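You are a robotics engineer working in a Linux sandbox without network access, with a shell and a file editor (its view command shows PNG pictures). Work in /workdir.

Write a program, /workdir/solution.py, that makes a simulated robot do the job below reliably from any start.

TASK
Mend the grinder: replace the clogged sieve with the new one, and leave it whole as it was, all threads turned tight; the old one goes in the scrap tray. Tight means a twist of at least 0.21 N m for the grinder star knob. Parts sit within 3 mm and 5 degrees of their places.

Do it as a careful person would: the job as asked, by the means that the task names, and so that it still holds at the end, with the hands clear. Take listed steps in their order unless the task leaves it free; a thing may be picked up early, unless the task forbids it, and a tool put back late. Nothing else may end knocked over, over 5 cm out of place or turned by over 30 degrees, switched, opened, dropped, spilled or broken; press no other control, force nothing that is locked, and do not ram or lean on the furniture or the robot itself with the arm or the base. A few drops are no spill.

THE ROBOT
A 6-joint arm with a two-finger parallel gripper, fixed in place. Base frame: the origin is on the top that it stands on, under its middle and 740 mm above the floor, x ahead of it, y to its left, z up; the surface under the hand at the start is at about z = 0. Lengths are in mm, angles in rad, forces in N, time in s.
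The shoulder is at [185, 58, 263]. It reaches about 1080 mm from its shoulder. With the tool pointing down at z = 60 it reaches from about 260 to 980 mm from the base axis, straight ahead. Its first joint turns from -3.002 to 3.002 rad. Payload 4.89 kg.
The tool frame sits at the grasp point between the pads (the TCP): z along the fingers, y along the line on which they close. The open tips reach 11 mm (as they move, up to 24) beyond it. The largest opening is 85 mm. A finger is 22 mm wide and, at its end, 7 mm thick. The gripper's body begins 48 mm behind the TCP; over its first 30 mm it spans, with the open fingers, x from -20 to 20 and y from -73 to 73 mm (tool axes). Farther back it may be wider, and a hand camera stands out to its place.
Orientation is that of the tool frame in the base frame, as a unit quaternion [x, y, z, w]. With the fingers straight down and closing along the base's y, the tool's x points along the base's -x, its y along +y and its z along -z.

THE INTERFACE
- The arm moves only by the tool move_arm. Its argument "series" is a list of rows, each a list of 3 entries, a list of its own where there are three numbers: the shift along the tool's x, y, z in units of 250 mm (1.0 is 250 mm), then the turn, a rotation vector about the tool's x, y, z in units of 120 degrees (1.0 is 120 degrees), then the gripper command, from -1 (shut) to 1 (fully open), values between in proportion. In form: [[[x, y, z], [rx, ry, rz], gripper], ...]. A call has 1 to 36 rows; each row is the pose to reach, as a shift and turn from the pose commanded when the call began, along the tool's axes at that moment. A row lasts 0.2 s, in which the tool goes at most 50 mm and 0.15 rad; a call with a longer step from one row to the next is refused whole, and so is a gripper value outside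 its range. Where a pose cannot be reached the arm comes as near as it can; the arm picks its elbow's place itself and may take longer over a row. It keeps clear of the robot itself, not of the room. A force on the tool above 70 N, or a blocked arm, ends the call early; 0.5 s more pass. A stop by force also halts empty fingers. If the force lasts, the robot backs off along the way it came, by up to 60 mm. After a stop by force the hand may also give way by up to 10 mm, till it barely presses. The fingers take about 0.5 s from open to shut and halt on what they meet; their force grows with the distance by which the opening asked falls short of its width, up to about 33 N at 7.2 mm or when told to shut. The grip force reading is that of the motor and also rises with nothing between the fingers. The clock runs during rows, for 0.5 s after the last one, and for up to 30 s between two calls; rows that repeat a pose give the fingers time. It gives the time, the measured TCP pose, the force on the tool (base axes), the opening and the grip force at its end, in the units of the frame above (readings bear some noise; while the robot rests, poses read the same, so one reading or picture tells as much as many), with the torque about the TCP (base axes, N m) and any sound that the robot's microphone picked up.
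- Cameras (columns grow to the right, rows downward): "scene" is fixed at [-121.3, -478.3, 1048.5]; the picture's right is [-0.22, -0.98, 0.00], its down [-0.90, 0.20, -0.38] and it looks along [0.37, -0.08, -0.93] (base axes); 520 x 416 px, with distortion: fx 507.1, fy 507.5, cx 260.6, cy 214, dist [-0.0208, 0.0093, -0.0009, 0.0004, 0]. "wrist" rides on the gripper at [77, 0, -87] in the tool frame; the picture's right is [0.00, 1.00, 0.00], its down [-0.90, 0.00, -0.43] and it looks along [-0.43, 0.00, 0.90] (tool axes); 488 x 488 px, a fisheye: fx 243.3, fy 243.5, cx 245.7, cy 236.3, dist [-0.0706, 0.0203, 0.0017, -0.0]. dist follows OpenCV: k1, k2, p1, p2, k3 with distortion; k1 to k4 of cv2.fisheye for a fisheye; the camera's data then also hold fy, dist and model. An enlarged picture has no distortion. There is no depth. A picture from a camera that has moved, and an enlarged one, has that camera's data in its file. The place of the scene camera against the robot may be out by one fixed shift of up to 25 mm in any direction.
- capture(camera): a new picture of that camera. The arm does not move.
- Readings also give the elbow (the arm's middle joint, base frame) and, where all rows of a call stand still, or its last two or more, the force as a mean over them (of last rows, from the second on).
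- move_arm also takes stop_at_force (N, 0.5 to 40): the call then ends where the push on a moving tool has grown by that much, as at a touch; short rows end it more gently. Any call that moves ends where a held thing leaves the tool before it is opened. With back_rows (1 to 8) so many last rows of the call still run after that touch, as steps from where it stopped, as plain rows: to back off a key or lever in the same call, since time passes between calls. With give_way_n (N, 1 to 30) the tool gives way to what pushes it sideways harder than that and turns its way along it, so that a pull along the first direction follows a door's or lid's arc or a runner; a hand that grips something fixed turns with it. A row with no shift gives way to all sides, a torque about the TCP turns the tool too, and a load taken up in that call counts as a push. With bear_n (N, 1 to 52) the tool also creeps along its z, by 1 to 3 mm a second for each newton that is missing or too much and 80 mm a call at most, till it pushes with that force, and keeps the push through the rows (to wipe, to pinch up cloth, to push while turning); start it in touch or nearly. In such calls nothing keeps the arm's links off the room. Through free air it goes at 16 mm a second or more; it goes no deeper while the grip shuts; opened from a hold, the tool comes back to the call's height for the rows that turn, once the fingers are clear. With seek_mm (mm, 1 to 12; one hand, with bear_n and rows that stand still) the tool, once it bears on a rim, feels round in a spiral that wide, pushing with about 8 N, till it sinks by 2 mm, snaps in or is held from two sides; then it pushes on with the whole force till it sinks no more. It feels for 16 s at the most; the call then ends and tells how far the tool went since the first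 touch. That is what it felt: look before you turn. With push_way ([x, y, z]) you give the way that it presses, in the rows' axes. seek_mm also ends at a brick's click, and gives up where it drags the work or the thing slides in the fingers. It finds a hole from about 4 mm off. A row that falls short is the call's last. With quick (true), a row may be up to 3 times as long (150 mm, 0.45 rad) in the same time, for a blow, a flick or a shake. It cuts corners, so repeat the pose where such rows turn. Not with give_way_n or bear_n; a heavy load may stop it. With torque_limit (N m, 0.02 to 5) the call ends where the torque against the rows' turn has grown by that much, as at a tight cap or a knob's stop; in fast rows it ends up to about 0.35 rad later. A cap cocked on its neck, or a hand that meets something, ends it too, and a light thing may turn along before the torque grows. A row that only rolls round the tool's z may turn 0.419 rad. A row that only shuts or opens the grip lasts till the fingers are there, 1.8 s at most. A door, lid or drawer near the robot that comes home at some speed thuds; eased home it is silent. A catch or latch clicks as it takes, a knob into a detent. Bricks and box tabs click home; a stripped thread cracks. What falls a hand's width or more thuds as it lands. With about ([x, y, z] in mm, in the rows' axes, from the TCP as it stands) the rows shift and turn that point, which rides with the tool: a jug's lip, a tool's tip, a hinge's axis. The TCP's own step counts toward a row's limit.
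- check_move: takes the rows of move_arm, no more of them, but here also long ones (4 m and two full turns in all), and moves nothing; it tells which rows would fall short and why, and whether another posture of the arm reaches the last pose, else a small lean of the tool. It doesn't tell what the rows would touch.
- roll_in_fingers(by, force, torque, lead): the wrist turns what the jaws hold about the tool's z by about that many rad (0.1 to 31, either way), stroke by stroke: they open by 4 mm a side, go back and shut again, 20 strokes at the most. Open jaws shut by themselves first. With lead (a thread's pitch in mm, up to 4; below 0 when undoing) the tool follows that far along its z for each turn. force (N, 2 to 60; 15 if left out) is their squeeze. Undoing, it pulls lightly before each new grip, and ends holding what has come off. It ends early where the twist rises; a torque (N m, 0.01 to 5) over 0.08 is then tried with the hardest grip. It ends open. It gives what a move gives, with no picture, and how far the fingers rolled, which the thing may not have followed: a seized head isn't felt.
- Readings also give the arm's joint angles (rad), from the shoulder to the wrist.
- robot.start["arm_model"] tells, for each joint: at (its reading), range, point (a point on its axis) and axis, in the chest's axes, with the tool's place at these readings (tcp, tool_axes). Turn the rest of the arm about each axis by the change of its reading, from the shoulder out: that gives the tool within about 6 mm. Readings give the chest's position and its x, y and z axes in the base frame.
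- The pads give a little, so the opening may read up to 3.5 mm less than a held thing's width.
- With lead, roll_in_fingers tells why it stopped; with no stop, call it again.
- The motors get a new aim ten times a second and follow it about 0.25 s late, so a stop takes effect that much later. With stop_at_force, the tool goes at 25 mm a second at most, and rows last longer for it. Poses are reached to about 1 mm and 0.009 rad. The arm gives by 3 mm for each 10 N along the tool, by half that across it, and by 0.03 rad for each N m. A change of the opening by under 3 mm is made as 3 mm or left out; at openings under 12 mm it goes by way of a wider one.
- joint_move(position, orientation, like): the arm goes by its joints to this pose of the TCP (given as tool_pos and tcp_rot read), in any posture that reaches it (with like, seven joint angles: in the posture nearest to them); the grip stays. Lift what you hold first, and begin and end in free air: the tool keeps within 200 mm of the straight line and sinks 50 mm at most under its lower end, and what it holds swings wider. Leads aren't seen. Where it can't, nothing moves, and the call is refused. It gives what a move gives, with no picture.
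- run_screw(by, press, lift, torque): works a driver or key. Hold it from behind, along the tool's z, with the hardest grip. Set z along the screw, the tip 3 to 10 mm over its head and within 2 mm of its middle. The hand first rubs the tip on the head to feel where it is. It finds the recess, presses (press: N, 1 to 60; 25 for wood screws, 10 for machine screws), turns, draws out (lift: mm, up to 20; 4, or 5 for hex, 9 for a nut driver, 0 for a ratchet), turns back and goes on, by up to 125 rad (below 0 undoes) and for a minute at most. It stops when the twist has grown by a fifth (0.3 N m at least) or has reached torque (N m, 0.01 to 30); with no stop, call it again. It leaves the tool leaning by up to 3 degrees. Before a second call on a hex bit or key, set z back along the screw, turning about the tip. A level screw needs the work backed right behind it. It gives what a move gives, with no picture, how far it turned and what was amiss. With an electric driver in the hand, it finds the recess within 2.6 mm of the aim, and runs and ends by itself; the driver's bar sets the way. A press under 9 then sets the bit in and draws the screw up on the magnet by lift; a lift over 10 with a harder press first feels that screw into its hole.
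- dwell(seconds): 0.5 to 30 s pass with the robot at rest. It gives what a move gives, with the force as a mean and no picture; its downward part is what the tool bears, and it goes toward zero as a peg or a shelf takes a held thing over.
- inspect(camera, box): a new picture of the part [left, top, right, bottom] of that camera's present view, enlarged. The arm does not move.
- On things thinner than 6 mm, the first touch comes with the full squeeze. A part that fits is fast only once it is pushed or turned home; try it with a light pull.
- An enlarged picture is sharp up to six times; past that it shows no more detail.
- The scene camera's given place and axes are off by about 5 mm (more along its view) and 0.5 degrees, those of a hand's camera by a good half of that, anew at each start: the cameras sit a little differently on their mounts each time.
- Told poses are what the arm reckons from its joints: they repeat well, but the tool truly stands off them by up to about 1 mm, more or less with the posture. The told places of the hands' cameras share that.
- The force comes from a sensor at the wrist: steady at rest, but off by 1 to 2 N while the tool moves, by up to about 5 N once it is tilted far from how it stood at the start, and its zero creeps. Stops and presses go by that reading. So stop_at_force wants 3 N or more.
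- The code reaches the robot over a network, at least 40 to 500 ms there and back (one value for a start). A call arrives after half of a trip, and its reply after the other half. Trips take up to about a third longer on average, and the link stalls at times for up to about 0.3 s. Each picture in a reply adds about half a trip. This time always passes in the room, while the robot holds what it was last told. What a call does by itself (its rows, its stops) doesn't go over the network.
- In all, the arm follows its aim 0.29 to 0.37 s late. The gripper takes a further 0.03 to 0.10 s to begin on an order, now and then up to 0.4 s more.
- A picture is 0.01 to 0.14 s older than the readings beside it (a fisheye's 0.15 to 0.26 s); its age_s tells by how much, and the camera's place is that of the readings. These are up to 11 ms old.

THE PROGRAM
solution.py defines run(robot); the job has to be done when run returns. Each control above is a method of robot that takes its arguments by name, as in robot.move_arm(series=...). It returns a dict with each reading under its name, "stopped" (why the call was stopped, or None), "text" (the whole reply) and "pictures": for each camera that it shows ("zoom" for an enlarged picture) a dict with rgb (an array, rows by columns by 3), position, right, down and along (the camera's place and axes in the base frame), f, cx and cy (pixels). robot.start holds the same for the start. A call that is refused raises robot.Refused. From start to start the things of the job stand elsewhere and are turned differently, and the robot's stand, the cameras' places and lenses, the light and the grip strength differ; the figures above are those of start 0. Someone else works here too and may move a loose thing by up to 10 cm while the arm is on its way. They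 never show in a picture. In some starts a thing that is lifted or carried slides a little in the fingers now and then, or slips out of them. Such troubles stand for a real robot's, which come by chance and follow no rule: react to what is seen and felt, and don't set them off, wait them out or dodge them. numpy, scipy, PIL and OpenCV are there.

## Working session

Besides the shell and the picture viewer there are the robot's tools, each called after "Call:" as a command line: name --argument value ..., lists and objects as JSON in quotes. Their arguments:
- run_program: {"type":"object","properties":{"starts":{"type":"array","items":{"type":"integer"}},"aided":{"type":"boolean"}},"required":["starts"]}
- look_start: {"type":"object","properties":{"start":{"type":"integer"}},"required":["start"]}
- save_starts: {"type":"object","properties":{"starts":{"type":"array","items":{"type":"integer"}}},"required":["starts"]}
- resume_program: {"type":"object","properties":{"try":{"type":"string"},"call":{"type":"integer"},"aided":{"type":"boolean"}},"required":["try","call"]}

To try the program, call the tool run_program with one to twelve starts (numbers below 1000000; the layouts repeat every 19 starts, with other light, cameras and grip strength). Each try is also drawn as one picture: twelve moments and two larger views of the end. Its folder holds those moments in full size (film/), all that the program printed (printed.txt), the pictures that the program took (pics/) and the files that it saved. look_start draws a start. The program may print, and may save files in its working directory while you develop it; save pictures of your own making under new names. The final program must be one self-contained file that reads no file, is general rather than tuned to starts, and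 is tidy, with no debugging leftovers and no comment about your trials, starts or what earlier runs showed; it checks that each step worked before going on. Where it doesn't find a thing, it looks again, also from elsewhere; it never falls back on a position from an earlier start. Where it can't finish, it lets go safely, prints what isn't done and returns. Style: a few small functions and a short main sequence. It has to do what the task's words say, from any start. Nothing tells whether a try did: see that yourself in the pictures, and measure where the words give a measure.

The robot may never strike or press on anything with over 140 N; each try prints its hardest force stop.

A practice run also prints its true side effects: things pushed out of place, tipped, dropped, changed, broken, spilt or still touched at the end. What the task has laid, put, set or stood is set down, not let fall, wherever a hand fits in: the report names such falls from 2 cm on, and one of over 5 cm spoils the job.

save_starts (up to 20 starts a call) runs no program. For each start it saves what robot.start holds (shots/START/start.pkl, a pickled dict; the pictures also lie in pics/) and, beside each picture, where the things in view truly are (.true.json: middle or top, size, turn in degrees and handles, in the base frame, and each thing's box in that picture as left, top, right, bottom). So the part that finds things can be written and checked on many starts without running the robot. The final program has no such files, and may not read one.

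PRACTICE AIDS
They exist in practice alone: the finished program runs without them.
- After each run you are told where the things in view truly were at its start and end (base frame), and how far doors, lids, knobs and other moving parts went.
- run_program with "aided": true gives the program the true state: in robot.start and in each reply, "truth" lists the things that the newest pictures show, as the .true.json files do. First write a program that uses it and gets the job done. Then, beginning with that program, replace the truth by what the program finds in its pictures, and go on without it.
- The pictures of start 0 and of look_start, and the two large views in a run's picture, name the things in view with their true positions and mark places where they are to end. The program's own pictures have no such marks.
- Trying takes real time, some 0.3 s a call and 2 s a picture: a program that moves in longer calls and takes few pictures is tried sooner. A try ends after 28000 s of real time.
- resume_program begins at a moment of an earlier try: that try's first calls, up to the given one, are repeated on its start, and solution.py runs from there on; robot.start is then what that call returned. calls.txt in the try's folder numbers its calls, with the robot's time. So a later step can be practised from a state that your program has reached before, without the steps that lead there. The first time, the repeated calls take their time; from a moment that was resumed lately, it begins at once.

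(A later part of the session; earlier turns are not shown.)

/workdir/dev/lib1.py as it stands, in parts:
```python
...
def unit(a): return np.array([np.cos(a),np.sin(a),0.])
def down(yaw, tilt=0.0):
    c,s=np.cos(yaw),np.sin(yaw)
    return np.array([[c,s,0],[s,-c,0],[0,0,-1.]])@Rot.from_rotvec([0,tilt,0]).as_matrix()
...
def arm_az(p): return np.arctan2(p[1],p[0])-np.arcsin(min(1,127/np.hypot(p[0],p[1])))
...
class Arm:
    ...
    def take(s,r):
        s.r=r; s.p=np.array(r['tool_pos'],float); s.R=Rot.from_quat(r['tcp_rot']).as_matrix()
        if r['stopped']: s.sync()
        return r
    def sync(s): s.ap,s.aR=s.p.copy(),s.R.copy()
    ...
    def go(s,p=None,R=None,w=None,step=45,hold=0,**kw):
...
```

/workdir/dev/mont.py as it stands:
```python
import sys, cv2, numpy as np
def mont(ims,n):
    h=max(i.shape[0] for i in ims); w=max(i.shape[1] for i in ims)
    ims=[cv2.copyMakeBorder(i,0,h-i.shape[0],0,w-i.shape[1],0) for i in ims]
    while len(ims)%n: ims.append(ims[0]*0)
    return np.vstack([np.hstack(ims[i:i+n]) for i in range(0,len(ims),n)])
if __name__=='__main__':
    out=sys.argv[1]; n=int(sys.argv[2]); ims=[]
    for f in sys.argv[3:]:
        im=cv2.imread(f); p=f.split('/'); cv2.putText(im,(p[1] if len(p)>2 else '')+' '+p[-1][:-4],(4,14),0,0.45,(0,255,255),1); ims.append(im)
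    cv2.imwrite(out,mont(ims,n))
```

Call:
run_program --starts '[0,1,3,4,5,6,7,8,9,10,11,12]' --aided true

```text
start 0: the program ran to its end; ended at 124 s after 90 calls; force stops 0; side effects: none; picture: runs/013_start0/film.png
truly, at the start (base frame, mm): new sieve middle [400.0, -652.0, 17.0], turned 114.0 degrees; feed throat middle [253.0, -610.0, 124.0], turned -90.0 degrees; grinder cover middle [268.0, -610.0, 128.0], turned -90.0 degrees; grinder star knob middle [323.0, -610.0, 101.0], turned -90.0 degrees; grinder star knob middle [218.0, -549.0, 101.0], turned -90.0 degrees; grinder star knob middle [218.0, -671.0, 101.0], turned -90.0 degrees; scrap tray top [248.0, -870.0, 4.0], turned -90.0 degrees; leaflet middle [474.0, -296.0, 133.0], turned -97.0 degrees
truly, at the end (base frame, mm): new sieve middle [53.0, -690.0, 17.0], turned 114.0 degrees; feed throat middle [253.0, -610.0, 124.0], turned -90.0 degrees; grinder cover middle [268.0, -610.0, 128.0], turned -90.0 degrees; grinder star knob middle [323.0, -610.0, 101.0], turned -90.0 degrees; grinder star knob middle [218.0, -549.0, 101.0], turned -90.0 degrees; grinder star knob middle [218.0, -671.0, 101.0], turned -90.0 degrees; scrap tray middle [248.0, -870.0, 14.0], turned -90.0 degrees
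sieve [400.0, -652.0, 17.0] [400.0, -652.0, 17.0]
over [400.0, -652.0, 17.0]
grip 56.9 None
   48.5 56.9 None (array([  0.,   1., -28.]), 1, 42.0)
   50.7 56.9 None (array([  0.,   1., -27.]), 1, 233.0)
   61.8 56.9 None (array([  0.,   0., -28.]), 0, 231.0)
   64.0 56.9 None (array([ -0.,   1., -28.]), 0, 31.0)
put ([52.0, -531.0, 17.0], 0)
over [52.0, -531.0, 17.0]
grip 57.7 None
   87.8 57.7 None (array([  0.,   0., -19.]), 0, 51.0)
   90.0 57.7 None (array([  0.,   0., -19.]), 0, 241.0)
   91.6 57.7 None (array([ -0.,   1., -19.]), 0, 241.0)
   93.8 57.7 None (array([ -0.,   0., -20.]), 0, 40.0)
put ([53.0, -610.0, 17.0], 0)
over [53.0, -610.0, 17.0]
grip 58.1 None
   112.6 58.1 None (array([  0.,   0., -20.]), 0, 50.0)
   114.8 58.1 None (array([  0.,  -0., -21.]), 0, 240.0)
   116.4 58.1 None (array([  0.,  -1., -20.]), 0, 240.0)
   118.6 58.1 None (array([  0.,  -0., -20.]), 0, 39.0)
put ([53.0, -690.0, 17.0], 0)

start 1: the program ran to its end; ended at 135 s after 89 calls; force stops 0; side effects: gm sieve is still touched; picture: runs/013_start1/film.png
truly, at the start (base frame, mm): new sieve middle [475.0, -111.0, 17.0], turned -14.0 degrees; grinder cover middle [621.0, -242.0, 128.0], turned -45.0 degrees; grinder star knob middle [660.0, -203.0, 101.0], turned -45.0 degrees; grinder star knob middle [543.0, -234.0, 101.0], turned -45.0 degrees; grinder star knob middle [628.0, -320.0, 101.0], turned -45.0 degrees; scrap tray top [791.0, -440.0, 4.0], turned -45.0 degrees; leaflet middle [618.0, 113.0, 133.0], turned -42.0 degrees
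truly, at the end (base frame, mm): new sieve middle [526.0, -450.0, 193.0], turned 2.0 degrees; grinder cover middle [621.0, -242.0, 128.0], turned -45.0 degrees; grinder star knob middle [660.0, -203.0, 101.0], turned -45.0 degrees; grinder star knob middle [543.0, -234.0, 101.0], turned -45.0 degrees; grinder star knob middle [628.0, -320.0, 101.0], turned -45.0 degrees; scrap tray top [791.0, -440.0, 4.0], turned -45.0 degrees; scrap tray middle [791.0, -440.0, 14.0], turned -45.0 degrees
sieve [475.0, -111.0, 17.0] [475.0, -111.0, 17.0]
over [475.0, -111.0, 17.0]
grip 57.6 None
   55.8 57.6 None (array([  0.,   0., -20.]), 0, 50.0)
   58.5 57.6 None (array([ -1.,  -0., -21.]), 0, 239.0)
   61.4 57.6 None (array([ -0.,   1., -20.]), 0, 240.0)
   64.0 57.6 None (array([ -1.,   0., -21.]), 0, 40.0)
put ([413.0, -338.0, 17.0], 0)
over [413.0, -338.0, 17.0]
grip 58.0 None
   86.4 58.0 None (array([  0.,   1., -20.]), 0, 50.0)
   89.0 58.0 None (array([ -1.,   0., -20.]), 0, 240.0)
   91.0 58.0 None (array([ -1.,   0., -20.]), 0, 240.0)
   93.6 58.0 None (array([ -0.,   1., -20.]), 0, 40.0)
put ([468.0, -393.0, 17.0], 0)
over [468.0, -393.0, 17.0]
grip 57.6 None
   114.5 57.6 None (array([  0.,  -0., -21.]), 0, 49.0)
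   117.1 57.6 None (array([ -1.,   0., -22.]), 0, 239.0)
   119.1 57.6 None (array([ -0.,   1., -21.]), 0, 239.0)
   121.4 39.2 stopped in row 5: the held thing left the tool; the commanded pose is now the measured one (array([  2.,  -2., -86.]), 0, 17.0)
put ([526.0, -450.0, 193.0], 1)

start 3: the program ran to its end; ended at 82 s after 77 calls; force stops 0; side effects: none; picture: runs/013_start3/film.png
truly, at the start (base frame, mm): new sieve middle [256.0, -263.0, 17.0], turned 65.0 degrees; feed throat middle [203.0, -510.0, 124.0], turned -90.0 degrees; grinder cover middle [218.0, -510.0, 128.0], turned -90.0 degrees; grinder star knob middle [273.0, -510.0, 101.0], turned -90.0 degrees; grinder star knob middle [168.0, -449.0, 101.0], turned -90.0 degrees; grinder star knob middle [168.0, -571.0, 101.0], turned -90.0 degrees; scrap tray top [198.0, -770.0, 4.0], turned -90.0 degrees; leaflet middle [464.0, -193.0, 133.0], turned -81.0 degrees
truly, at the end (base frame, mm): new sieve middle [92.0, -371.0, 17.0], turned 64.0 degrees; feed throat middle [203.0, -510.0, 124.0], turned -90.0 degrees; grinder cover middle [218.0, -510.0, 128.0], turned -90.0 degrees; grinder star knob middle [273.0, -510.0, 101.0], turned -90.0 degrees; grinder star knob middle [168.0, -449.0, 101.0], turned -90.0 degrees; grinder star knob middle [168.0, -571.0, 101.0], turned -90.0 degrees; scrap tray top [198.0, -770.0, 4.0], turned -90.0 degrees
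sieve [256.0, -263.0, 17.0] [256.0, -263.0, 17.0]
over [256.0, -263.0, 17.0]
grip 58.1 None
   43.6 58.1 None (array([  0.,   0., -20.]), 0, 50.0)
   45.5 58.1 None (array([ -0.,   0., -20.]), 0, 240.0)
   47.4 58.1 None (array([  0.,  -0., -20.]), 0, 239.0)
   48.5 58.1 None (array([  0.,  -0., -20.]), 0, 229.0)
put ([92.0, -371.0, 17.0], 0)
over [92.0, -371.0, 17.0]
grip 0.0 None
   64.8 0.0 None (array([ -89.,  -60., -277.]), 0, 17.0)
put ([92.0, -371.0, 17.0], 0)
over [92.0, -371.0, 17.0]
grip 0.0 None
   79.0 0.0 None (array([ -89.,  -60., -276.]), 0, 17.0)
put ([92.0, -371.0, 17.0], 0)

start 4: the program ran to its end; ended at 91 s after 89 calls; force stops 0; side effects: none; picture: runs/013_start4/film.png
truly, at the start (base frame, mm): new sieve middle [221.0, -400.0, 17.0], turned 174.0 degrees; grinder cover middle [268.0, -610.0, 128.0], turned -90.0 degrees; grinder star knob middle [323.0, -610.0, 101.0], turned -90.0 degrees; grinder star knob middle [218.0, -549.0, 101.0], turned -90.0 degrees; grinder star knob middle [218.0, -671.0, 101.0], turned -90.0 degrees; scrap tray top [248.0, -870.0, 4.0], turned -90.0 degrees; leaflet middle [535.0, -351.0, 133.0], turned -91.0 degrees
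truly, at the end (base frame, mm): new sieve middle [53.0, -691.0, 17.0], turned 176.0 degrees; grinder cover middle [268.0, -610.0, 128.0], turned -90.0 degrees; grinder star knob middle [323.0, -610.0, 101.0], turned -90.0 degrees; grinder star knob middle [218.0, -549.0, 101.0], turned -90.0 degrees; grinder star knob middle [218.0, -671.0, 101.0], turned -90.0 degrees; scrap tray top [248.0, -870.0, 4.0], turned -90.0 degrees; scrap tray middle [248.0, -870.0, 14.0], turned -90.0 degrees
sieve [221.0, -400.0, 17.0] [221.0, -400.0, 17.0]
over [221.0, -400.0, 17.0]
grip 56.8 None
   40.2 56.8 None (array([ -1.,  -0., -20.]), 0, 50.0)
   41.9 56.8 None (array([ -1.,   0., -20.]), 0, 240.0)
   43.8 56.8 None (array([ -1.,   1., -19.]), 0, 240.0)
   45.5 56.8 None (array([ -1.,   0., -20.]), 0, 40.0)
put ([52.0, -529.0, 17.0], 0)
over [52.0, -529.0, 17.0]
grip 57.6 None
   61.8 57.6 None (array([ -1.,  -0., -20.]), 0, 50.0)
   63.5 57.6 None (array([ -0.,   0., -20.]), 0, 240.0)
   64.7 57.6 None (array([ -1.,   0., -21.]), 0, 239.0)
   66.4 57.6 None (array([ -1.,  -0., -20.]), 0, 40.0)
put ([52.0, -611.0, 17.0], 0)
over [52.0, -611.0, 17.0]
grip 57.2 None
   81.8 57.2 None (array([  0.,   0., -19.]), 0, 51.0)
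   83.6 57.2 None (array([ -0.,   0., -20.]), 0, 240.0)
   84.7 57.2 None (array([  0.,  -0., -20.]), 0, 240.0)
   86.4 57.2 None (array([  0.,  -0., -19.]), 0, 41.0)
put ([53.0, -691.0, 17.0], 0)

start 5: the program ran to its end; ended at 117 s after 89 calls; force stops 0; side effects: none; picture: runs/013_start5/film.png
truly, at the start (base frame, mm): new sieve middle [292.0, -298.0, 17.0], turned -119.0 degrees; feed throat middle [253.0, -610.0, 124.0], turned -90.0 degrees; grinder cover middle [268.0, -610.0, 128.0], turned -90.0 degrees; grinder star knob middle [323.0, -610.0, 101.0], turned -90.0 degrees; grinder star knob middle [218.0, -549.0, 101.0], turned -90.0 degrees; grinder star knob middle [218.0, -671.0, 101.0], turned -90.0 degrees; scrap tray top [248.0, -870.0, 4.0], turned -90.0 degrees; leaflet middle [513.0, -439.0, 133.0], turned -90.0 degrees
truly, at the end (base frame, mm): new sieve middle [53.0, -690.0, 17.0], turned -120.0 degrees; feed throat middle [253.0, -610.0, 124.0], turned -90.0 degrees; grinder cover middle [268.0, -610.0, 128.0], turned -90.0 degrees; grinder star knob middle [323.0, -610.0, 101.0], turned -90.0 degrees; grinder star knob middle [218.0, -549.0, 101.0], turned -90.0 degrees; grinder star knob middle [218.0, -671.0, 101.0], turned -90.0 degrees; scrap tray top [248.0, -870.0, 4.0], turned -90.0 degrees; scrap tray middle [248.0, -870.0, 14.0], turned -90.0 degrees
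sieve [292.0, -298.0, 17.0] [292.0, -298.0, 17.0]
over [292.0, -298.0, 17.0]
grip 57.2 None
   50.0 57.2 None (array([  0.,  -1., -21.]), 0, 49.0)
   52.2 57.2 None (array([ -1.,   0., -21.]), 0, 239.0)
   55.1 57.2 None (array([  0.,  -0., -20.]), 0, 240.0)
   57.4 57.2 None (array([  0.,   0., -20.]), 0, 40.0)
put ([53.0, -530.0, 17.0], 0)
over [53.0, -530.0, 17.0]
grip 57.6 None
   78.4 57.6 None (array([ -1.,   0., -20.]), 0, 50.0)
   80.7 57.6 None (array([  0.,  -1., -20.]), 0, 240.0)
   82.4 57.6 None (array([ -1.,  -0., -21.]), 0, 239.0)
   84.7 57.6 None (array([ -1.,   0., -21.]), 0, 39.0)
put ([52.0, -610.0, 17.0], 0)
over [52.0, -610.0, 17.0]
grip 58.0 None
   104.4 58.0 None (array([ -1.,  -0., -20.]), 0, 50.0)
   106.7 58.0 None (array([  0.,   0., -20.]), 0, 240.0)
   108.4 58.0 None (array([ -0.,   0., -21.]), 0, 239.0)
   110.7 58.0 None (array([ -0.,  -0., -20.]), 0, 40.0)
put ([53.0, -690.0, 17.0], 0)

start 6: the program ran to its end; ended at 94 s after 83 calls; force stops 0; side effects: none; picture: runs/013_start6/film.png
truly, at the start (base frame, mm): new sieve middle [234.0, -371.0, 17.0], turned -105.0 degrees; feed throat middle [540.0, -323.0, 124.0], turned -45.0 degrees; grinder cover middle [550.0, -312.0, 128.0], turned -45.0 degrees; grinder star knob middle [589.0, -274.0, 101.0], turned -45.0 degrees; grinder star knob middle [472.0, -305.0, 101.0], turned -45.0 degrees; grinder star knob middle [558.0, -391.0, 101.0], turned -45.0 degrees; scrap tray top [720.0, -510.0, 4.0], turned -45.0 degrees; leaflet middle [521.0, 44.0, 133.0], turned -45.0 degrees
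truly, at the end (base frame, mm): new sieve middle [454.0, -517.0, 17.0], turned -104.0 degrees; grinder cover middle [550.0, -312.0, 128.0], turned -45.0 degrees; grinder star knob middle [472.0, -305.0, 101.0], turned -45.0 degrees; grinder star knob middle [558.0, -391.0, 101.0], turned -45.0 degrees; scrap tray top [720.0, -510.0, 4.0], turned -45.0 degrees; scrap tray middle [720.0, -510.0, 14.0], turned -45.0 degrees
sieve [234.0, -371.0, 17.0] [234.0, -371.0, 17.0]
over [234.0, -371.0, 17.0]
grip 58.0 None
   44.7 58.0 None (array([  0.,   1., -20.]), 0, 50.0)
   46.8 58.0 None (array([  0.,  -0., -20.]), 0, 240.0)
   48.4 58.0 None (array([  0.,   0., -20.]), 0, 240.0)
   50.4 58.0 None (array([ -0.,   0., -20.]), 0, 40.0)
put ([341.0, -407.0, 17.0], 0)
over [341.0, -407.0, 17.0]
grip 0.0 None
   67.8 0.0 None (array([-17.,  88., -53.]), 0, 17.0)
put ([324.0, -318.0, 17.0], 0)
over [324.0, -318.0, 17.0]
grip 56.4 None
   83.9 56.4 None (array([ -0.,   0., -20.]), 0, 50.0)
   86.0 56.4 None (array([ -0.,   0., -20.]), 0, 240.0)
   88.2 56.4 None (array([ -0.,  -0., -20.]), 0, 240.0)
   90.1 0.0 stopped in row 5: the held thing left the tool; the commanded pose is now the measured one (array([ -1.,   3., -86.]), 0, 17.0)
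put ([454.0, -517.0, 17.0], 0)

start 7: the program ran to its end; ended at 112 s after 78 calls; force stops 0; side effects: none; picture: runs/013_start7/film.png
truly, at the start (base frame, mm): new sieve middle [385.0, -624.0, 17.0], turned 53.0 degrees; feed throat middle [203.0, -560.0, 124.0], turned -90.0 degrees; grinder cover middle [218.0, -560.0, 128.0], turned -90.0 degrees; grinder star knob middle [273.0, -560.0, 101.0], turned -90.0 degrees; grinder star knob middle [168.0, -499.0, 101.0], turned -90.0 degrees; grinder star knob middle [168.0, -621.0, 101.0], turned -90.0 degrees; scrap tray top [198.0, -820.0, 4.0], turned -90.0 degrees
truly, at the end (base frame, mm): new sieve middle [-10.0, -433.0, 17.0], turned 54.0 degrees; feed throat middle [203.0, -560.0, 124.0], turned -90.0 degrees; grinder cover middle [218.0, -560.0, 128.0], turned -90.0 degrees; grinder star knob middle [273.0, -560.0, 101.0], turned -90.0 degrees; grinder star knob middle [168.0, -499.0, 101.0], turned -90.0 degrees; grinder star knob middle [168.0, -621.0, 101.0], turned -90.0 degrees; scrap tray top [198.0, -820.0, 4.0], turned -90.0 degrees
sieve [385.0, -624.0, 17.0] [385.0, -624.0, 17.0]
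over [385.0, -624.0, 17.0]
grip 58.0 None
   52.7 58.0 None (array([  1.,  -1., -21.]), 0, 49.0)
   55.1 58.0 None (array([  1.,  -0., -20.]), 0, 240.0)
   66.5 58.0 None (array([  0.,  -0., -20.]), 0, 240.0)
   68.7 58.0 None (array([ -0.,  -0., -20.]), 0, 105.0)
put ([-10.0, -433.0, 17.0], 0)
over [-10.0, -433.0, 17.0]
grip 0.0 None
   89.7 0.0 None (array([  -7.,   27., -153.]), 0, 17.0)
put ([-10.0, -433.0, 17.0], 0)
over [-10.0, -433.0, 17.0]
grip 0.0 None
   107.4 0.0 None (array([  -7.,   27., -152.]), 0, 17.0)
put ([-10.0, -433.0, 17.0], 0)

start 8: the program ran to its end; ended at 130 s after 89 calls; force stops 0; side effects: none; picture: runs/013_start8/film.png
truly, at the start (base frame, mm): new sieve middle [279.0, -405.0, 17.0], turned 109.0 degrees; feed throat middle [253.0, -610.0, 124.0], turned -90.0 degrees; grinder cover middle [268.0, -610.0, 128.0], turned -90.0 degrees; grinder star knob middle [323.0, -610.0, 101.0], turned -90.0 degrees; grinder star knob middle [218.0, -549.0, 101.0], turned -90.0 degrees; grinder star knob middle [218.0, -671.0, 101.0], turned -90.0 degrees; scrap tray top [248.0, -870.0, 4.0], turned -90.0 degrees; leaflet middle [542.0, -397.0, 133.0], turned -89.0 degrees
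truly, at the end (base frame, mm): new sieve middle [53.0, -691.0, 17.0], turned 108.0 degrees; grinder cover middle [268.0, -610.0, 128.0], turned -90.0 degrees; grinder star knob middle [323.0, -610.0, 101.0], turned -90.0 degrees; grinder star knob middle [218.0, -671.0, 101.0], turned -90.0 degrees; scrap tray top [248.0, -870.0, 4.0], turned -90.0 degrees; scrap tray middle [248.0, -870.0, 14.0], turned -90.0 degrees
sieve [279.0, -405.0, 17.0] [279.0, -405.0, 17.0]
over [279.0, -405.0, 17.0]
grip 56.6 None
   55.6 56.6 None (array([  0.,  -0., -20.]), 0, 50.0)
   58.2 56.6 None (array([  0.,  -0., -21.]), 0, 240.0)
   61.2 56.6 None (array([ -1.,  -1., -21.]), 0, 239.0)
   63.9 56.6 None (array([ -0.,  -0., -21.]), 0, 39.0)
put ([53.0, -530.0, 17.0], 0)
over [53.0, -530.0, 17.0]
grip 56.6 None
   86.9 56.6 None (array([  0.,  -1., -20.]), 0, 50.0)
   89.5 56.6 None (array([  0.,   0., -20.]), 0, 240.0)
   91.6 56.6 None (array([  0.,   1., -20.]), 0, 239.0)
   94.2 56.6 None (array([  0.,   0., -20.]), 0, 40.0)
put ([53.0, -610.0, 17.0], 0)
over [53.0, -610.0, 17.0]
grip 57.8 None
   115.7 57.8 None (array([  0.,  -0., -20.]), 0, 50.0)
   118.4 57.8 None (array([  0.,   0., -21.]), 0, 240.0)
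   120.4 57.8 None (array([ -0.,  -1., -20.]), 0, 240.0)
   123.0 57.8 None (array([ -0.,   0., -20.]), 0, 40.0)
put ([53.0, -691.0, 17.0], 0)

start 9: the program ran to its end; ended at 128 s after 83 calls; force stops 0; side effects: none; picture: runs/013_start9/film.png
truly, at the start (base frame, mm): new sieve middle [441.0, -191.0, 17.0], turned 76.0 degrees; grinder cover middle [621.0, -242.0, 128.0], turned -45.0 degrees; grinder star knob middle [660.0, -203.0, 101.0], turned -45.0 degrees; grinder star knob middle [543.0, -234.0, 101.0], turned -45.0 degrees; grinder star knob middle [628.0, -320.0, 101.0], turned -45.0 degrees; scrap tray top [791.0, -440.0, 4.0], turned -45.0 degrees; leaflet middle [476.0, 104.0, 133.0], turned -45.0 degrees
truly, at the end (base frame, mm): new sieve middle [526.0, -450.0, 17.0], turned 76.0 degrees; grinder cover middle [621.0, -242.0, 128.0], turned -45.0 degrees; grinder star knob middle [660.0, -203.0, 101.0], turned -45.0 degrees; grinder star knob middle [628.0, -320.0, 101.0], turned -45.0 degrees; scrap tray top [791.0, -440.0, 4.0], turned -45.0 degrees; scrap tray middle [791.0, -440.0, 14.0], turned -45.0 degrees
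sieve [441.0, -191.0, 17.0] [441.0, -191.0, 17.0]
over [441.0, -191.0, 17.0]
grip 57.6 None
   59.6 57.6 None (array([  0.,  -0., -22.]), 0, 49.0)
   62.4 57.6 None (array([  0.,  -0., -21.]), 0, 239.0)
   65.1 57.6 None (array([  1.,   1., -21.]), 0, 239.0)
   68.1 57.6 None (array([  1.,  -0., -22.]), 0, 39.0)
put ([413.0, -338.0, 17.0], 0)
over [413.0, -338.0, 17.0]
grip 0.0 None
   91.3 0.0 None (array([ 78., -24., -53.]), 0, 17.0)
put ([491.0, -362.0, 17.0], 0)
over [491.0, -362.0, 17.0]
grip 57.6 None
   112.5 57.6 None (array([  1.,   1., -21.]), 0, 49.0)
   115.5 57.6 None (array([  0.,   1., -21.]), 0, 239.0)
   117.9 57.6 None (array([ -0.,   1., -20.]), 0, 239.0)
   120.7 57.6 None (array([  1.,   1., -20.]), 0, 40.0)
put ([526.0, -450.0, 17.0], 0)

start 10: the program crashed; ended at 13 s after 16 calls; force stops 0; side effects: none; picture: runs/013_start10/film.png
truly, at the start (base frame, mm): new sieve middle [307.0, -420.0, 17.0], turned -101.0 degrees; feed throat middle [253.0, -560.0, 124.0], turned -90.0 degrees; grinder cover middle [268.0, -560.0, 128.0], turned -90.0 degrees; grinder star knob middle [323.0, -560.0, 101.0], turned -90.0 degrees; grinder star knob middle [218.0, -499.0, 101.0], turned -90.0 degrees; grinder star knob middle [218.0, -621.0, 101.0], turned -90.0 degrees; scrap tray top [248.0, -820.0, 4.0], turned -90.0 degrees
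truly, at the end (base frame, mm): new sieve middle [307.0, -420.0, 17.0], turned -101.0 degrees; feed throat middle [253.0, -560.0, 124.0], turned -90.0 degrees; grinder cover middle [268.0, -560.0, 128.0], turned -90.0 degrees; grinder star knob middle [323.0, -560.0, 101.0], turned -90.0 degrees; grinder star knob middle [218.0, -499.0, 101.0], turned -90.0 degrees; grinder star knob middle [218.0, -621.0, 101.0], turned -90.0 degrees; scrap tray top [248.0, -820.0, 4.0], turned -90.0 degrees
Traceback (most recent call last):
  File "solution.py", line 80, in run
    a.go(k+[0,0,230]); a.go(k+[0,0,150]); a.zoom(k+[0,0,111],40,'knob'); a.go(k+[0,0,230])
                                          ~~~~~~^^^^^^^^^^^^^^^^^^^^^^^
  File "solution.py", line 59, in zoom
    r=s.robot.inspect(camera='wrist',box=[int(round(b)) for b in box]); s.keep(r,tag); return r['pictures']['zoom']
Refused: the op, or a key or number that it needs

start 11: the program ran to its end; ended at 122 s after 78 calls; force stops 0; side effects: none; picture: runs/013_start11/film.png
truly, at the start (base frame, mm): new sieve middle [394.0, -642.0, 17.0], turned 118.0 degrees; grinder cover middle [218.0, -560.0, 128.0], turned -90.0 degrees; grinder star knob middle [273.0, -560.0, 101.0], turned -90.0 degrees; grinder star knob middle [168.0, -499.0, 101.0], turned -90.0 degrees; grinder star knob middle [168.0, -621.0, 101.0], turned -90.0 degrees; scrap tray top [198.0, -820.0, 4.0], turned -90.0 degrees; leaflet middle [430.0, -226.0, 133.0], turned -78.0 degrees
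truly, at the end (base frame, mm): new sieve middle [4.0, -481.0, 17.0], turned 113.0 degrees; grinder cover middle [218.0, -560.0, 128.0], turned -90.0 degrees; grinder star knob middle [273.0, -560.0, 101.0], turned -90.0 degrees; grinder star knob middle [168.0, -499.0, 101.0], turned -90.0 degrees; grinder star knob middle [168.0, -621.0, 101.0], turned -90.0 degrees; scrap tray top [198.0, -820.0, 4.0], turned -90.0 degrees
sieve [394.0, -642.0, 17.0] [394.0, -642.0, 17.0]
over [394.0, -642.0, 17.0]
grip 56.9 None
   54.9 56.9 None (array([  1.,  -0., -20.]), 0, 50.0)
   57.4 56.9 None (array([  1.,  -0., -20.]), 0, 240.0)
   69.0 56.9 None (array([  1.,   0., -20.]), 0, 240.0)
   71.4 56.9 None (array([  1.,   0., -20.]), 0, 105.0)
put ([4.0, -481.0, 17.0], 0)
over [4.0, -481.0, 17.0]
grip 0.0 None
   97.3 0.0 None (array([   0.,   -0., -153.]), 0, 17.0)
put ([4.0, -481.0, 17.0], 0)
over [4.0, -481.0, 17.0]
grip 0.0 None
   116.5 0.0 None (array([  -0.,   -0., -153.]), 0, 17.0)
put ([4.0, -481.0, 17.0], 0)

start 12: the program ran to its end; ended at 105 s after 85 calls; force stops 0; side effects: none; picture: runs/013_start12/film.png
truly, at the start (base frame, mm): new sieve middle [424.0, -346.0, 17.0], turned 0.0 degrees; grinder cover middle [550.0, -242.0, 128.0], turned -45.0 degrees; grinder star knob middle [589.0, -203.0, 101.0], turned -45.0 degrees; grinder star knob middle [472.0, -234.0, 101.0], turned -45.0 degrees; grinder star knob middle [558.0, -320.0, 101.0], turned -45.0 degrees; scrap tray top [720.0, -440.0, 4.0], turned -45.0 degrees; leaflet middle [401.0, 119.0, 133.0], turned -39.0 degrees
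truly, at the end (base frame, mm): new sieve middle [385.0, -394.0, 17.0], turned -4.0 degrees; grinder cover middle [550.0, -242.0, 128.0], turned -45.0 degrees; grinder star knob middle [589.0, -203.0, 101.0], turned -45.0 degrees; grinder star knob middle [472.0, -234.0, 101.0], turned -45.0 degrees; grinder star knob middle [558.0, -320.0, 101.0], turned -45.0 degrees; scrap tray top [720.0, -440.0, 4.0], turned -45.0 degrees; scrap tray middle [720.0, -440.0, 14.0], turned -45.0 degrees
sieve [424.0, -346.0, 17.0] [424.0, -346.0, 17.0]
over [424.0, -346.0, 17.0]
grip 58.1 None
   47.5 58.1 None (array([  0.,  -0., -20.]), 0, 50.0)
   49.8 58.1 None (array([  0.,  -0., -20.]), 0, 240.0)
   51.4 58.1 None (array([ -0.,  -0., -20.]), 0, 240.0)
   53.7 57.6 None (array([  0.,  -0., -20.]), 0, 40.0)
put ([342.0, -337.0, 17.0], 0)
over [342.0, -337.0, 17.0]
grip 56.8 None
   72.8 56.8 None (array([  0.,  -0., -20.]), 0, 50.0)
   75.0 56.8 None (array([  0.,  -0., -19.]), 0, 240.0)
   76.7 56.8 None (array([  0.,  -0., -20.]), 0, 240.0)
   78.9 56.8 None (array([  1.,  -0., -21.]), 0, 40.0)
put ([398.0, -395.0, 17.0], 0)
over [398.0, -395.0, 17.0]
grip 56.8 None
   98.4 28.8 stopped in row 1: the held thing left the tool; the commanded pose is now the measured one (array([-13.,   0., -53.]), 0, 17.0)
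   100.7 0.0 None (array([ -13.,    1., -243.]), 0, 17.0)
put ([385.0, -394.0, 17.0], 0)
```

```bash
cd /workdir; for d in $(ls -d runs/* | tail -12); do echo $d; cat $d/printed.txt | sed 's/array//; s/  */ /g' | tr '\n' '|' | cut -c1-1100; echo; done
```

```text
runs/013_start0
sieve [400.0, -652.0, 17.0] [400.0, -652.0, 17.0]|over [400.0, -652.0, 17.0]|grip 56.9 None| 48.5 56.9 None (([ 0., 1., -28.]), 1, 42.0)| 50.7 56.9 None (([ 0., 1., -27.]), 1, 233.0)| 61.8 56.9 None (([ 0., 0., -28.]), 0, 231.0)| 64.0 56.9 None (([ -0., 1., -28.]), 0, 31.0)|put ([52.0, -531.0, 17.0], 0)|over [52.0, -531.0, 17.0]|grip 57.7 None| 87.8 57.7 None (([ 0., 0., -19.]), 0, 51.0)| 90.0 57.7 None (([ 0., 0., -19.]), 0, 241.0)| 91.6 57.7 None (([ -0., 1., -19.]), 0, 241.0)| 93.8 57.7 None (([ -0., 0., -20.]), 0, 40.0)|put ([53.0, -610.0, 17.0], 0)|over [53.0, -610.0, 17.0]|grip 58.1 None| 112.6 58.1 None (([ 0., 0., -20.]), 0, 50.0)| 114.8 58.1 None (([ 0., -0., -21.]), 0, 240.0)| 116.4 58.1 None (([ 0., -1., -20.]), 0, 240.0)| 118.6 58.1 None (([ 0., -0., -20.]), 0, 39.0)|put ([53.0, -690.0, 17.0], 0)|

runs/013_start1
sieve [475.0, -111.0, 17.0] [475.0, -111.0, 17.0]|over [475.0, -111.0, 17.0]|grip 57.6 None| 55.8 57.6 None (([ 0., 0., -20.]), 0, 50.0)| 58.5 57.6 None (([ -1., -0., -21.]), 0, 239.0)| 61.4 57.6 None (([ -0., 1., -20.]), 0, 240.0)| 64.0 57.6 None (([ -1., 0., -21.]), 0, 40.0)|put ([413.0, -338.0, 17.0], 0)|over [413.0, -338.0, 17.0]|grip 58.0 None| 86.4 58.0 None (([ 0., 1., -20.]), 0, 50.0)| 89.0 58.0 None (([ -1., 0., -20.]), 0, 240.0)| 91.0 58.0 None (([ -1., 0., -20.]), 0, 240.0)| 93.6 58.0 None (([ -0., 1., -20.]), 0, 40.0)|put ([468.0, -393.0, 17.0], 0)|over [468.0, -393.0, 17.0]|grip 57.6 None| 114.5 57.6 None (([ 0., -0., -21.]), 0, 49.0)| 117.1 57.6 None (([ -1.,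 0., -22.]), 0, 239.0)| 119.1 57.6 None (([ -0., 1., -21.]), 0, 239.0)| 121.4 39.2 stopped in row 5: the held thing left the tool; the commanded pose is now the measured one (([ 2., -2., -86.]), 0, 17.0)|put ([526.0, -450.0, 193.0], 1)|

runs/013_start10

runs/013_start11
sieve [394.0, -642.0, 17.0] [394.0, -642.0, 17.0]|over [394.0, -642.0, 17.0]|grip 56.9 None| 54.9 56.9 None (([ 1., -0., -20.]), 0, 50.0)| 57.4 56.9 None (([ 1., -0., -20.]), 0, 240.0)| 69.0 56.9 None (([ 1., 0., -20.]), 0, 240.0)| 71.4 56.9 None (([ 1., 0., -20.]), 0, 105.0)|put ([4.0, -481.0, 17.0], 0)|over [4.0, -481.0, 17.0]|grip 0.0 None| 97.3 0.0 None (([ 0., -0., -153.]), 0, 17.0)|put ([4.0, -481.0, 17.0], 0)|over [4.0, -481.0, 17.0]|grip 0.0 None| 116.5 0.0 None (([ -0., -0., -153.]), 0, 17.0)|put ([4.0, -481.0, 17.0], 0)|

runs/013_start12
sieve [424.0, -346.0, 17.0] [424.0, -346.0, 17.0]|over [424.0, -346.0, 17.0]|grip 58.1 None| 47.5 58.1 None (([ 0., -0., -20.]), 0, 50.0)| 49.8 58.1 None (([ 0., -0., -20.]), 0, 240.0)| 51.4 58.1 None (([ -0., -0., -20.]), 0, 240.0)| 53.7 57.6 None (([ 0., -0., -20.]), 0, 40.0)|put ([342.0, -337.0, 17.0], 0)|over [342.0, -337.0, 17.0]|grip 56.8 None| 72.8 56.8 None (([ 0., -0., -20.]), 0, 50.0)| 75.0 56.8 None (([ 0., -0., -19.]), 0, 240.0)| 76.7 56.8 None (([ 0., -0., -20.]), 0, 240.0)| 78.9 56.8 None (([ 1., -0., -21.]), 0, 40.0)|put ([398.0, -395.0, 17.0], 0)|over [398.0, -395.0, 17.0]|grip 56.8 None| 98.4 28.8 stopped in row 1: the held thing left the tool; the commanded pose is now the measured one (([-13., 0., -53.]), 0, 17.0)| 100.7 0.0 None (([ -13., 1., -243.]), 0, 17.0)|put ([385.0, -394.0, 17.0], 0)|

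runs/013_start3
sieve [256.0, -263.0, 17.0] [256.0, -263.0, 17.0]|over [256.0, -263.0, 17.0]|grip 58.1 None| 43.6 58.1 None (([ 0., 0., -20.]), 0, 50.0)| 45.5 58.1 None (([ -0., 0., -20.]), 0, 240.0)| 47.4 58.1 None (([ 0., -0., -20.]), 0, 239.0)| 48.5 58.1 None (([ 0., -0., -20.]), 0, 229.0)|put ([92.0, -371.0, 17.0], 0)|over [92.0, -371.0, 17.0]|grip 0.0 None| 64.8 0.0 None (([ -89., -60., -277.]), 0, 17.0)|put ([92.0, -371.0, 17.0], 0)|over [92.0, -371.0, 17.0]|grip 0.0 None| 79.0 0.0 None (([ -89., -60., -276.]), 0, 17.0)|put ([92.0, -371.0, 17.0], 0)|

runs/013_start4
sieve [221.0, -400.0, 17.0] [221.0, -400.0, 17.0]|over [221.0, -400.0, 17.0]|grip 56.8 None| 40.2 56.8 None (([ -1., -0., -20.]), 0, 50.0)| 41.9 56.8 None (([ -1., 0., -20.]), 0, 240.0)| 43.8 56.8 None (([ -1., 1., -19.]), 0, 240.0)| 45.5 56.8 None (([ -1., 0., -20.]), 0, 40.0)|put ([52.0, -529.0, 17.0], 0)|over [52.0, -529.0, 17.0]|grip 57.6 None| 61.8 57.6 None (([ -1., -0., -20.]), 0, 50.0)| 63.5 57.6 None (([ -0., 0., -20.]), 0, 240.0)| 64.7 57.6 None (([ -1., 0., -21.]), 0, 239.0)| 66.4 57.6 None (([ -1., -0., -20.]), 0, 40.0)|put ([52.0, -611.0, 17.0], 0)|over [52.0, -611.0, 17.0]|grip 57.2 None| 81.8 57.2 None (([ 0., 0., -19.]), 0, 51.0)| 83.6 57.2 None (([ -0., 0., -20.]), 0, 240.0)| 84.7 57.2 None (([ 0., -0., -20.]), 0, 240.0)| 86.4 57.2 None (([ 0., -0., -19.]), 0, 41.0)|put ([53.0, -691.0, 17.0], 0)|

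runs/013_start5
sieve [292.0, -298.0, 17.0] [292.0, -298.0, 17.0]|over [292.0, -298.0, 17.0]|grip 57.2 None| 50.0 57.2 None (([ 0., -1., -21.]), 0, 49.0)| 52.2 57.2 None (([ -1., 0., -21.]), 0, 239.0)| 55.1 57.2 None (([ 0., -0., -20.]), 0, 240.0)| 57.4 57.2 None (([ 0., 0., -20.]), 0, 40.0)|put ([53.0, -530.0, 17.0], 0)|over [53.0, -530.0, 17.0]|grip 57.6 None| 78.4 57.6 None (([ -1., 0., -20.]), 0, 50.0)| 80.7 57.6 None (([ 0., -1., -20.]), 0, 240.0)| 82.4 57.6 None (([ -1., -0., -21.]), 0, 239.0)| 84.7 57.6 None (([ -1., 0., -21.]), 0, 39.0)|put ([52.0, -610.0, 17.0], 0)|over [52.0, -610.0, 17.0]|grip 58.0 None| 104.4 58.0 None (([ -1., -0., -20.]), 0, 50.0)| 106.7 58.0 None (([ 0., 0., -20.]), 0, 240.0)| 108.4 58.0 None (([ -0., 0., -21.]), 0, 239.0)| 110.7 58.0 None (([ -0., -0., -20.]), 0, 40.0)|put ([53.0, -690.0, 17.0], 0)|

runs/013_start6
sieve [234.0, -371.0, 17.0] [234.0, -371.0, 17.0]|over [234.0, -371.0, 17.0]|grip 58.0 None| 44.7 58.0 None (([ 0., 1., -20.]), 0, 50.0)| 46.8 58.0 None (([ 0., -0., -20.]), 0, 240.0)| 48.4 58.0 None (([ 0., 0., -20.]), 0, 240.0)| 50.4 58.0 None (([ -0., 0., -20.]), 0, 40.0)|put ([341.0, -407.0, 17.0], 0)|over [341.0, -407.0, 17.0]|grip 0.0 None| 67.8 0.0 None (([-17., 88., -53.]), 0, 17.0)|put ([324.0, -318.0, 17.0], 0)|over [324.0, -318.0, 17.0]|grip 56.4 None| 83.9 56.4 None (([ -0., 0., -20.]), 0, 50.0)| 86.0 56.4 None (([ -0., 0., -20.]), 0, 240.0)| 88.2 56.4 None (([ -0., -0., -20.]), 0, 240.0)| 90.1 0.0 stopped in row 5: the held thing left the tool; the commanded pose is now the measured one (([ -1., 3., -86.]), 0, 17.0)|put ([454.0, -517.0, 17.0], 0)|

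runs/013_start7
sieve [385.0, -624.0, 17.0] [385.0, -624.0, 17.0]|over [385.0, -624.0, 17.0]|grip 58.0 None| 52.7 58.0 None (([ 1., -1., -21.]), 0, 49.0)| 55.1 58.0 None (([ 1., -0., -20.]), 0, 240.0)| 66.5 58.0 None (([ 0., -0., -20.]), 0, 240.0)| 68.7 58.0 None (([ -0., -0., -20.]), 0, 105.0)|put ([-10.0, -433.0, 17.0], 0)|over [-10.0, -433.0, 17.0]|grip 0.0 None| 89.7 0.0 None (([ -7., 27., -153.]), 0, 17.0)|put ([-10.0, -433.0, 17.0], 0)|over [-10.0, -433.0, 17.0]|grip 0.0 None| 107.4 0.0 None (([ -7., 27., -152.]), 0, 17.0)|put ([-10.0, -433.0, 17.0], 0)|

runs/013_start8
sieve [279.0, -405.0, 17.0] [279.0, -405.0, 17.0]|over [279.0, -405.0, 17.0]|grip 56.6 None| 55.6 56.6 None (([ 0., -0., -20.]), 0, 50.0)| 58.2 56.6 None (([ 0., -0., -21.]), 0, 240.0)| 61.2 56.6 None (([ -1., -1., -21.]), 0, 239.0)| 63.9 56.6 None (([ -0., -0., -21.]), 0, 39.0)|put ([53.0, -530.0, 17.0], 0)|over [53.0, -530.0, 17.0]|grip 56.6 None| 86.9 56.6 None (([ 0., -1., -20.]), 0, 50.0)| 89.5 56.6 None (([ 0., 0., -20.]), 0, 240.0)| 91.6 56.6 None (([ 0., 1., -20.]), 0, 239.0)| 94.2 56.6 None (([ 0., 0., -20.]), 0, 40.0)|put ([53.0, -610.0, 17.0], 0)|over [53.0, -610.0, 17.0]|grip 57.8 None| 115.7 57.8 None (([ 0., -0., -20.]), 0, 50.0)| 118.4 57.8 None (([ 0., 0., -21.]), 0, 240.0)| 120.4 57.8 None (([ -0., -1., -20.]), 0, 240.0)| 123.0 57.8 None (([ -0., 0., -20.]), 0, 40.0)|put ([53.0, -691.0, 17.0], 0)|

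runs/013_start9
sieve [441.0, -191.0, 17.0] [441.0, -191.0, 17.0]|over [441.0, -191.0, 17.0]|grip 57.6 None| 59.6 57.6 None (([ 0., -0., -22.]), 0, 49.0)| 62.4 57.6 None (([ 0., -0., -21.]), 0, 239.0)| 65.1 57.6 None (([ 1., 1., -21.]), 0, 239.0)| 68.1 57.6 None (([ 1., -0., -22.]), 0, 39.0)|put ([413.0, -338.0, 17.0], 0)|over [413.0, -338.0, 17.0]|grip 0.0 None| 91.3 0.0 None (([ 78., -24., -53.]), 0, 17.0)|put ([491.0, -362.0, 17.0], 0)|over [491.0, -362.0, 17.0]|grip 57.6 None| 112.5 57.6 None (([ 1., 1., -21.]), 0, 49.0)| 115.5 57.6 None (([ 0., 1., -21.]), 0, 239.0)| 117.9 57.6 None (([ -0., 1., -20.]), 0, 239.0)| 120.7 57.6 None (([ 1., 1., -20.]), 0, 40.0)|put ([526.0, -450.0, 17.0], 0)|
```

```bash
cd /workdir; python3 - <<'E'
import pickle,glob
for s in range(19):
    d=pickle.load(open(f'shots/{s}/start.pkl','rb')); print(s,d['joint angles'],d['arm_model']['range'][0],d['arm_model']['range'][6])
for f in sorted(glob.glob('runs/013_start10/v*.pkl'))+sorted(glob.glob('runs/013_start3/v*lost.pkl'))[:1]:
    r=pickle.load(open(f,'rb')); print(f,r['text'][:80].replace('\n',' '),list(r['pictures'].values())[0]['position'], [k for k in r])
E
cat runs/013_start10/calls.txt | tr '\n' '|'; python3 dev/mont.py dev/a.png 3 runs/013_start10/film/11* runs/013_start3/film/11* runs/013_start7/film/07*
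```

```text
0 [-1.138, -0.169, 0.0, 2.044, 1.874, 1.571, -1.14] [-2.96706, 2.96706] [-3.05433, 3.05433]
1 [-0.133, -0.017, 0.0, 1.824, 1.806, 1.571, -0.133] [-2.96706, 2.96706] [-3.05433, 3.05433]
2 [0.641, 0.054, 0.0, 1.665, 1.719, 1.571, 0.641] [-2.96706, 2.96706] [-3.05433, 3.05433]
3 [-1.018, -0.143, 0.0, 1.955, 1.812, 1.571, -1.018] [-2.96706, 2.96706] [-3.05433, 3.05433]
4 [-0.757, 0.148, 0.0, 1.695, 1.843, 1.569, -0.759] [-2.96706, 2.96706] [-3.05433, 3.05433]
5 [-1.14, -0.25, 0.0, 2.105, 1.854, 1.571, -1.14] [-2.96706, 2.96706] [-3.05433, 3.05433]
6 [-0.337, -0.298, 0.0, 1.969, 1.672, 1.571, -0.337] [-2.96706, 2.96706] [-3.05433, 3.05433]
7 [-1.578, 0.175, 0.0, 1.517, 1.689, 1.571, -1.58] [-2.96706, 2.96706] [-3.05433, 3.05433]
8 [-1.087, 0.229, 0.0, 1.461, 1.689, 1.571, -1.087] [-2.96706, 2.96706] [-3.05433, 3.05433]
9 [-0.063, 0.065, 0.0, 1.848, 1.913, 1.571, -0.063] [-2.96706, 2.96706] [-3.05433, 3.05433]
10 [-2.1, 0.806, 0.0, 0.485, 1.292, 1.571, -2.1] [-2.96706, 2.96706] [-3.05433, 3.05433]
11 [-0.866, -0.23, 0.0, 2.059, 1.831, 1.574, -0.864] [-2.96706, 2.96706] [-3.05433, 3.05433]
12 [-0.265, -0.34, 0.0, 2.026, 1.684, 1.571, -0.265] [-2.96706, 2.96706] [-3.05433, 3.05433]
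13 [-0.213, -0.213, 0.0, 1.998, 1.785, 1.571, -0.213] [-2.96706, 2.96706] [-3.05433, 3.05433]
14 [-0.538, 0.134, 0.0, 1.553, 1.689, 1.571, -0.538] [-2.96706, 2.96706] [-3.05433, 3.05433]
15 [-1.196, 0.031, 0.0, 1.752, 1.784, 1.571, -1.199] [-2.96706, 2.96706] [-3.05433, 3.05433]
16 [-1.497, 0.162, 0.0, 1.723, 1.885, 1.569, -1.499] [-2.96706, 2.96706] [-3.05433, 3.05433]
17 [0.171, 0.045, 0.0, 1.71, 1.758, 1.571, 0.171] [-2.96706, 2.96706] [-3.05433, 3.05433]
18 [-0.367, -0.311, 0.0, 2.002, 1.693, 1.571, -0.368] [-2.96706, 2.96706] [-3.05433, 3.05433]
runs/013_start10/v001_top.pkl taken [-290.6 -741.   509.1] ['stopped', 'text', 'taken', 'truth', 'pictures']
runs/013_start10/v002_top.pkl 2.45 times; it has an f, cx and cy of its own [-290.5 -741.   509.2] ['stopped', 'text', '2.45 times; it has an f, cx and cy of its own', 'truth', 'pictures']
runs/013_start10/v003_whole.pkl 4.37 times; it has an f, cx and cy of its own [-290.5 -741.1  508.3] ['stopped', 'text', '4.37 times; it has an f, cx and cy of its own', 'truth', 'pictures']
runs/013_start10/v004_knob.pkl 7.48 times; it has an f, cx and cy of its own [-361.1 -739.9  429.5] ['stopped', 'text', '7.48 times; it has an f, cx and cy of its own', 'truth', 'pictures']
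runs/013_start10/v005_whole.pkl 1.39 times; it has an f, cx and cy of its own [-174.9 -676.3  508.8] ['stopped', 'text', '1.39 times; it has an f, cx and cy of its own', 'truth', 'pictures']
runs/013_start3/v014_lost.pkl taken [ 133.5 -250.8  381. ] ['stopped', 'text', 'taken', 'truth', 'pictures']
1 0.1 s capture|2 1.0 s move_arm|3 2.0 s move_arm|4 2.0 s capture|5 2.1 s inspect|6 3.1 s move_arm|7 3.3 s inspect|8 4.5 s move_arm|9 5.7 s move_arm|10 5.8 s inspect|11 7.0 s move_arm|12 10.7 s move_arm|13 10.8 s inspect|14 11.8 s move_arm|15 12.7 s move_arm|
```

View /workdir/dev/a.png

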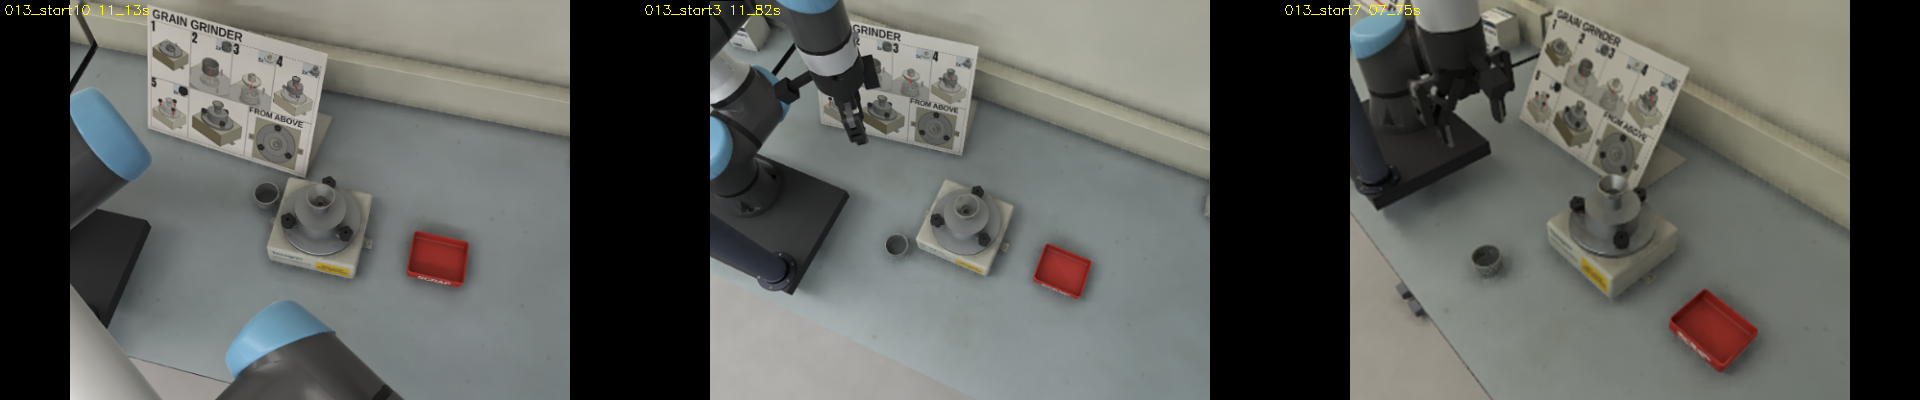

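```bash
cd /workdir; cat > dev/t6.py <<'E'
def th(r,name):
    return next((t for t in r['truth'] if t['name']==name),None)
def chk(a,p,R):
    rows=[[list(a.aR.T@(p-a.ap)/250),list(Rot.from_matrix(a.aR.T@R).as_rotvec()/np.radians(120)),1]]
    r=a.robot.check_move(series=rows); return r
def run(robot):
    a=Arm(robot)
    t=th(robot.start,'grinder cover'); gy=np.radians(t['yaw']); c=np.array([*t['centre'][:2],0])-15*unit(gy+np.pi/2)
    r=chk(a,c+[0,0,330],down(np.pi)); print({k:v for k,v in r.items() if k!='truth'})
    a.go(c+[0,0,330],down(arm_az(c)+np.pi)); print(a.r['text'].split('\n')[-2:],a.p)
    if np.linalg.norm(a.p-a.ap)>5:
        a.take(robot.joint_move(position=list(c+[0,0,400]),orientation=[0,1,0,0])); a.sync(); print(a.p,a.r['joint angles'],a.r['stopped'])
        a.go(c+[0,0,330],down(arm_az(c)+np.pi))
    for yg in (-100,-150,-200,-250):
        o=''
        for xg in (-200,-100,0,100,200):
            r=chk(a,c+xg*unit(gy)+yg*unit(gy+np.pi/2)+[0,0,30],a.aR); o+=' %d'%len(r['text']); 
            if xg==-200 and yg==-250: bad=r['text']
        print(yg,o)
    print(bad)
E
cat dev/lib1.py dev/t6.py > solution.py
```

```text
(no output)
```

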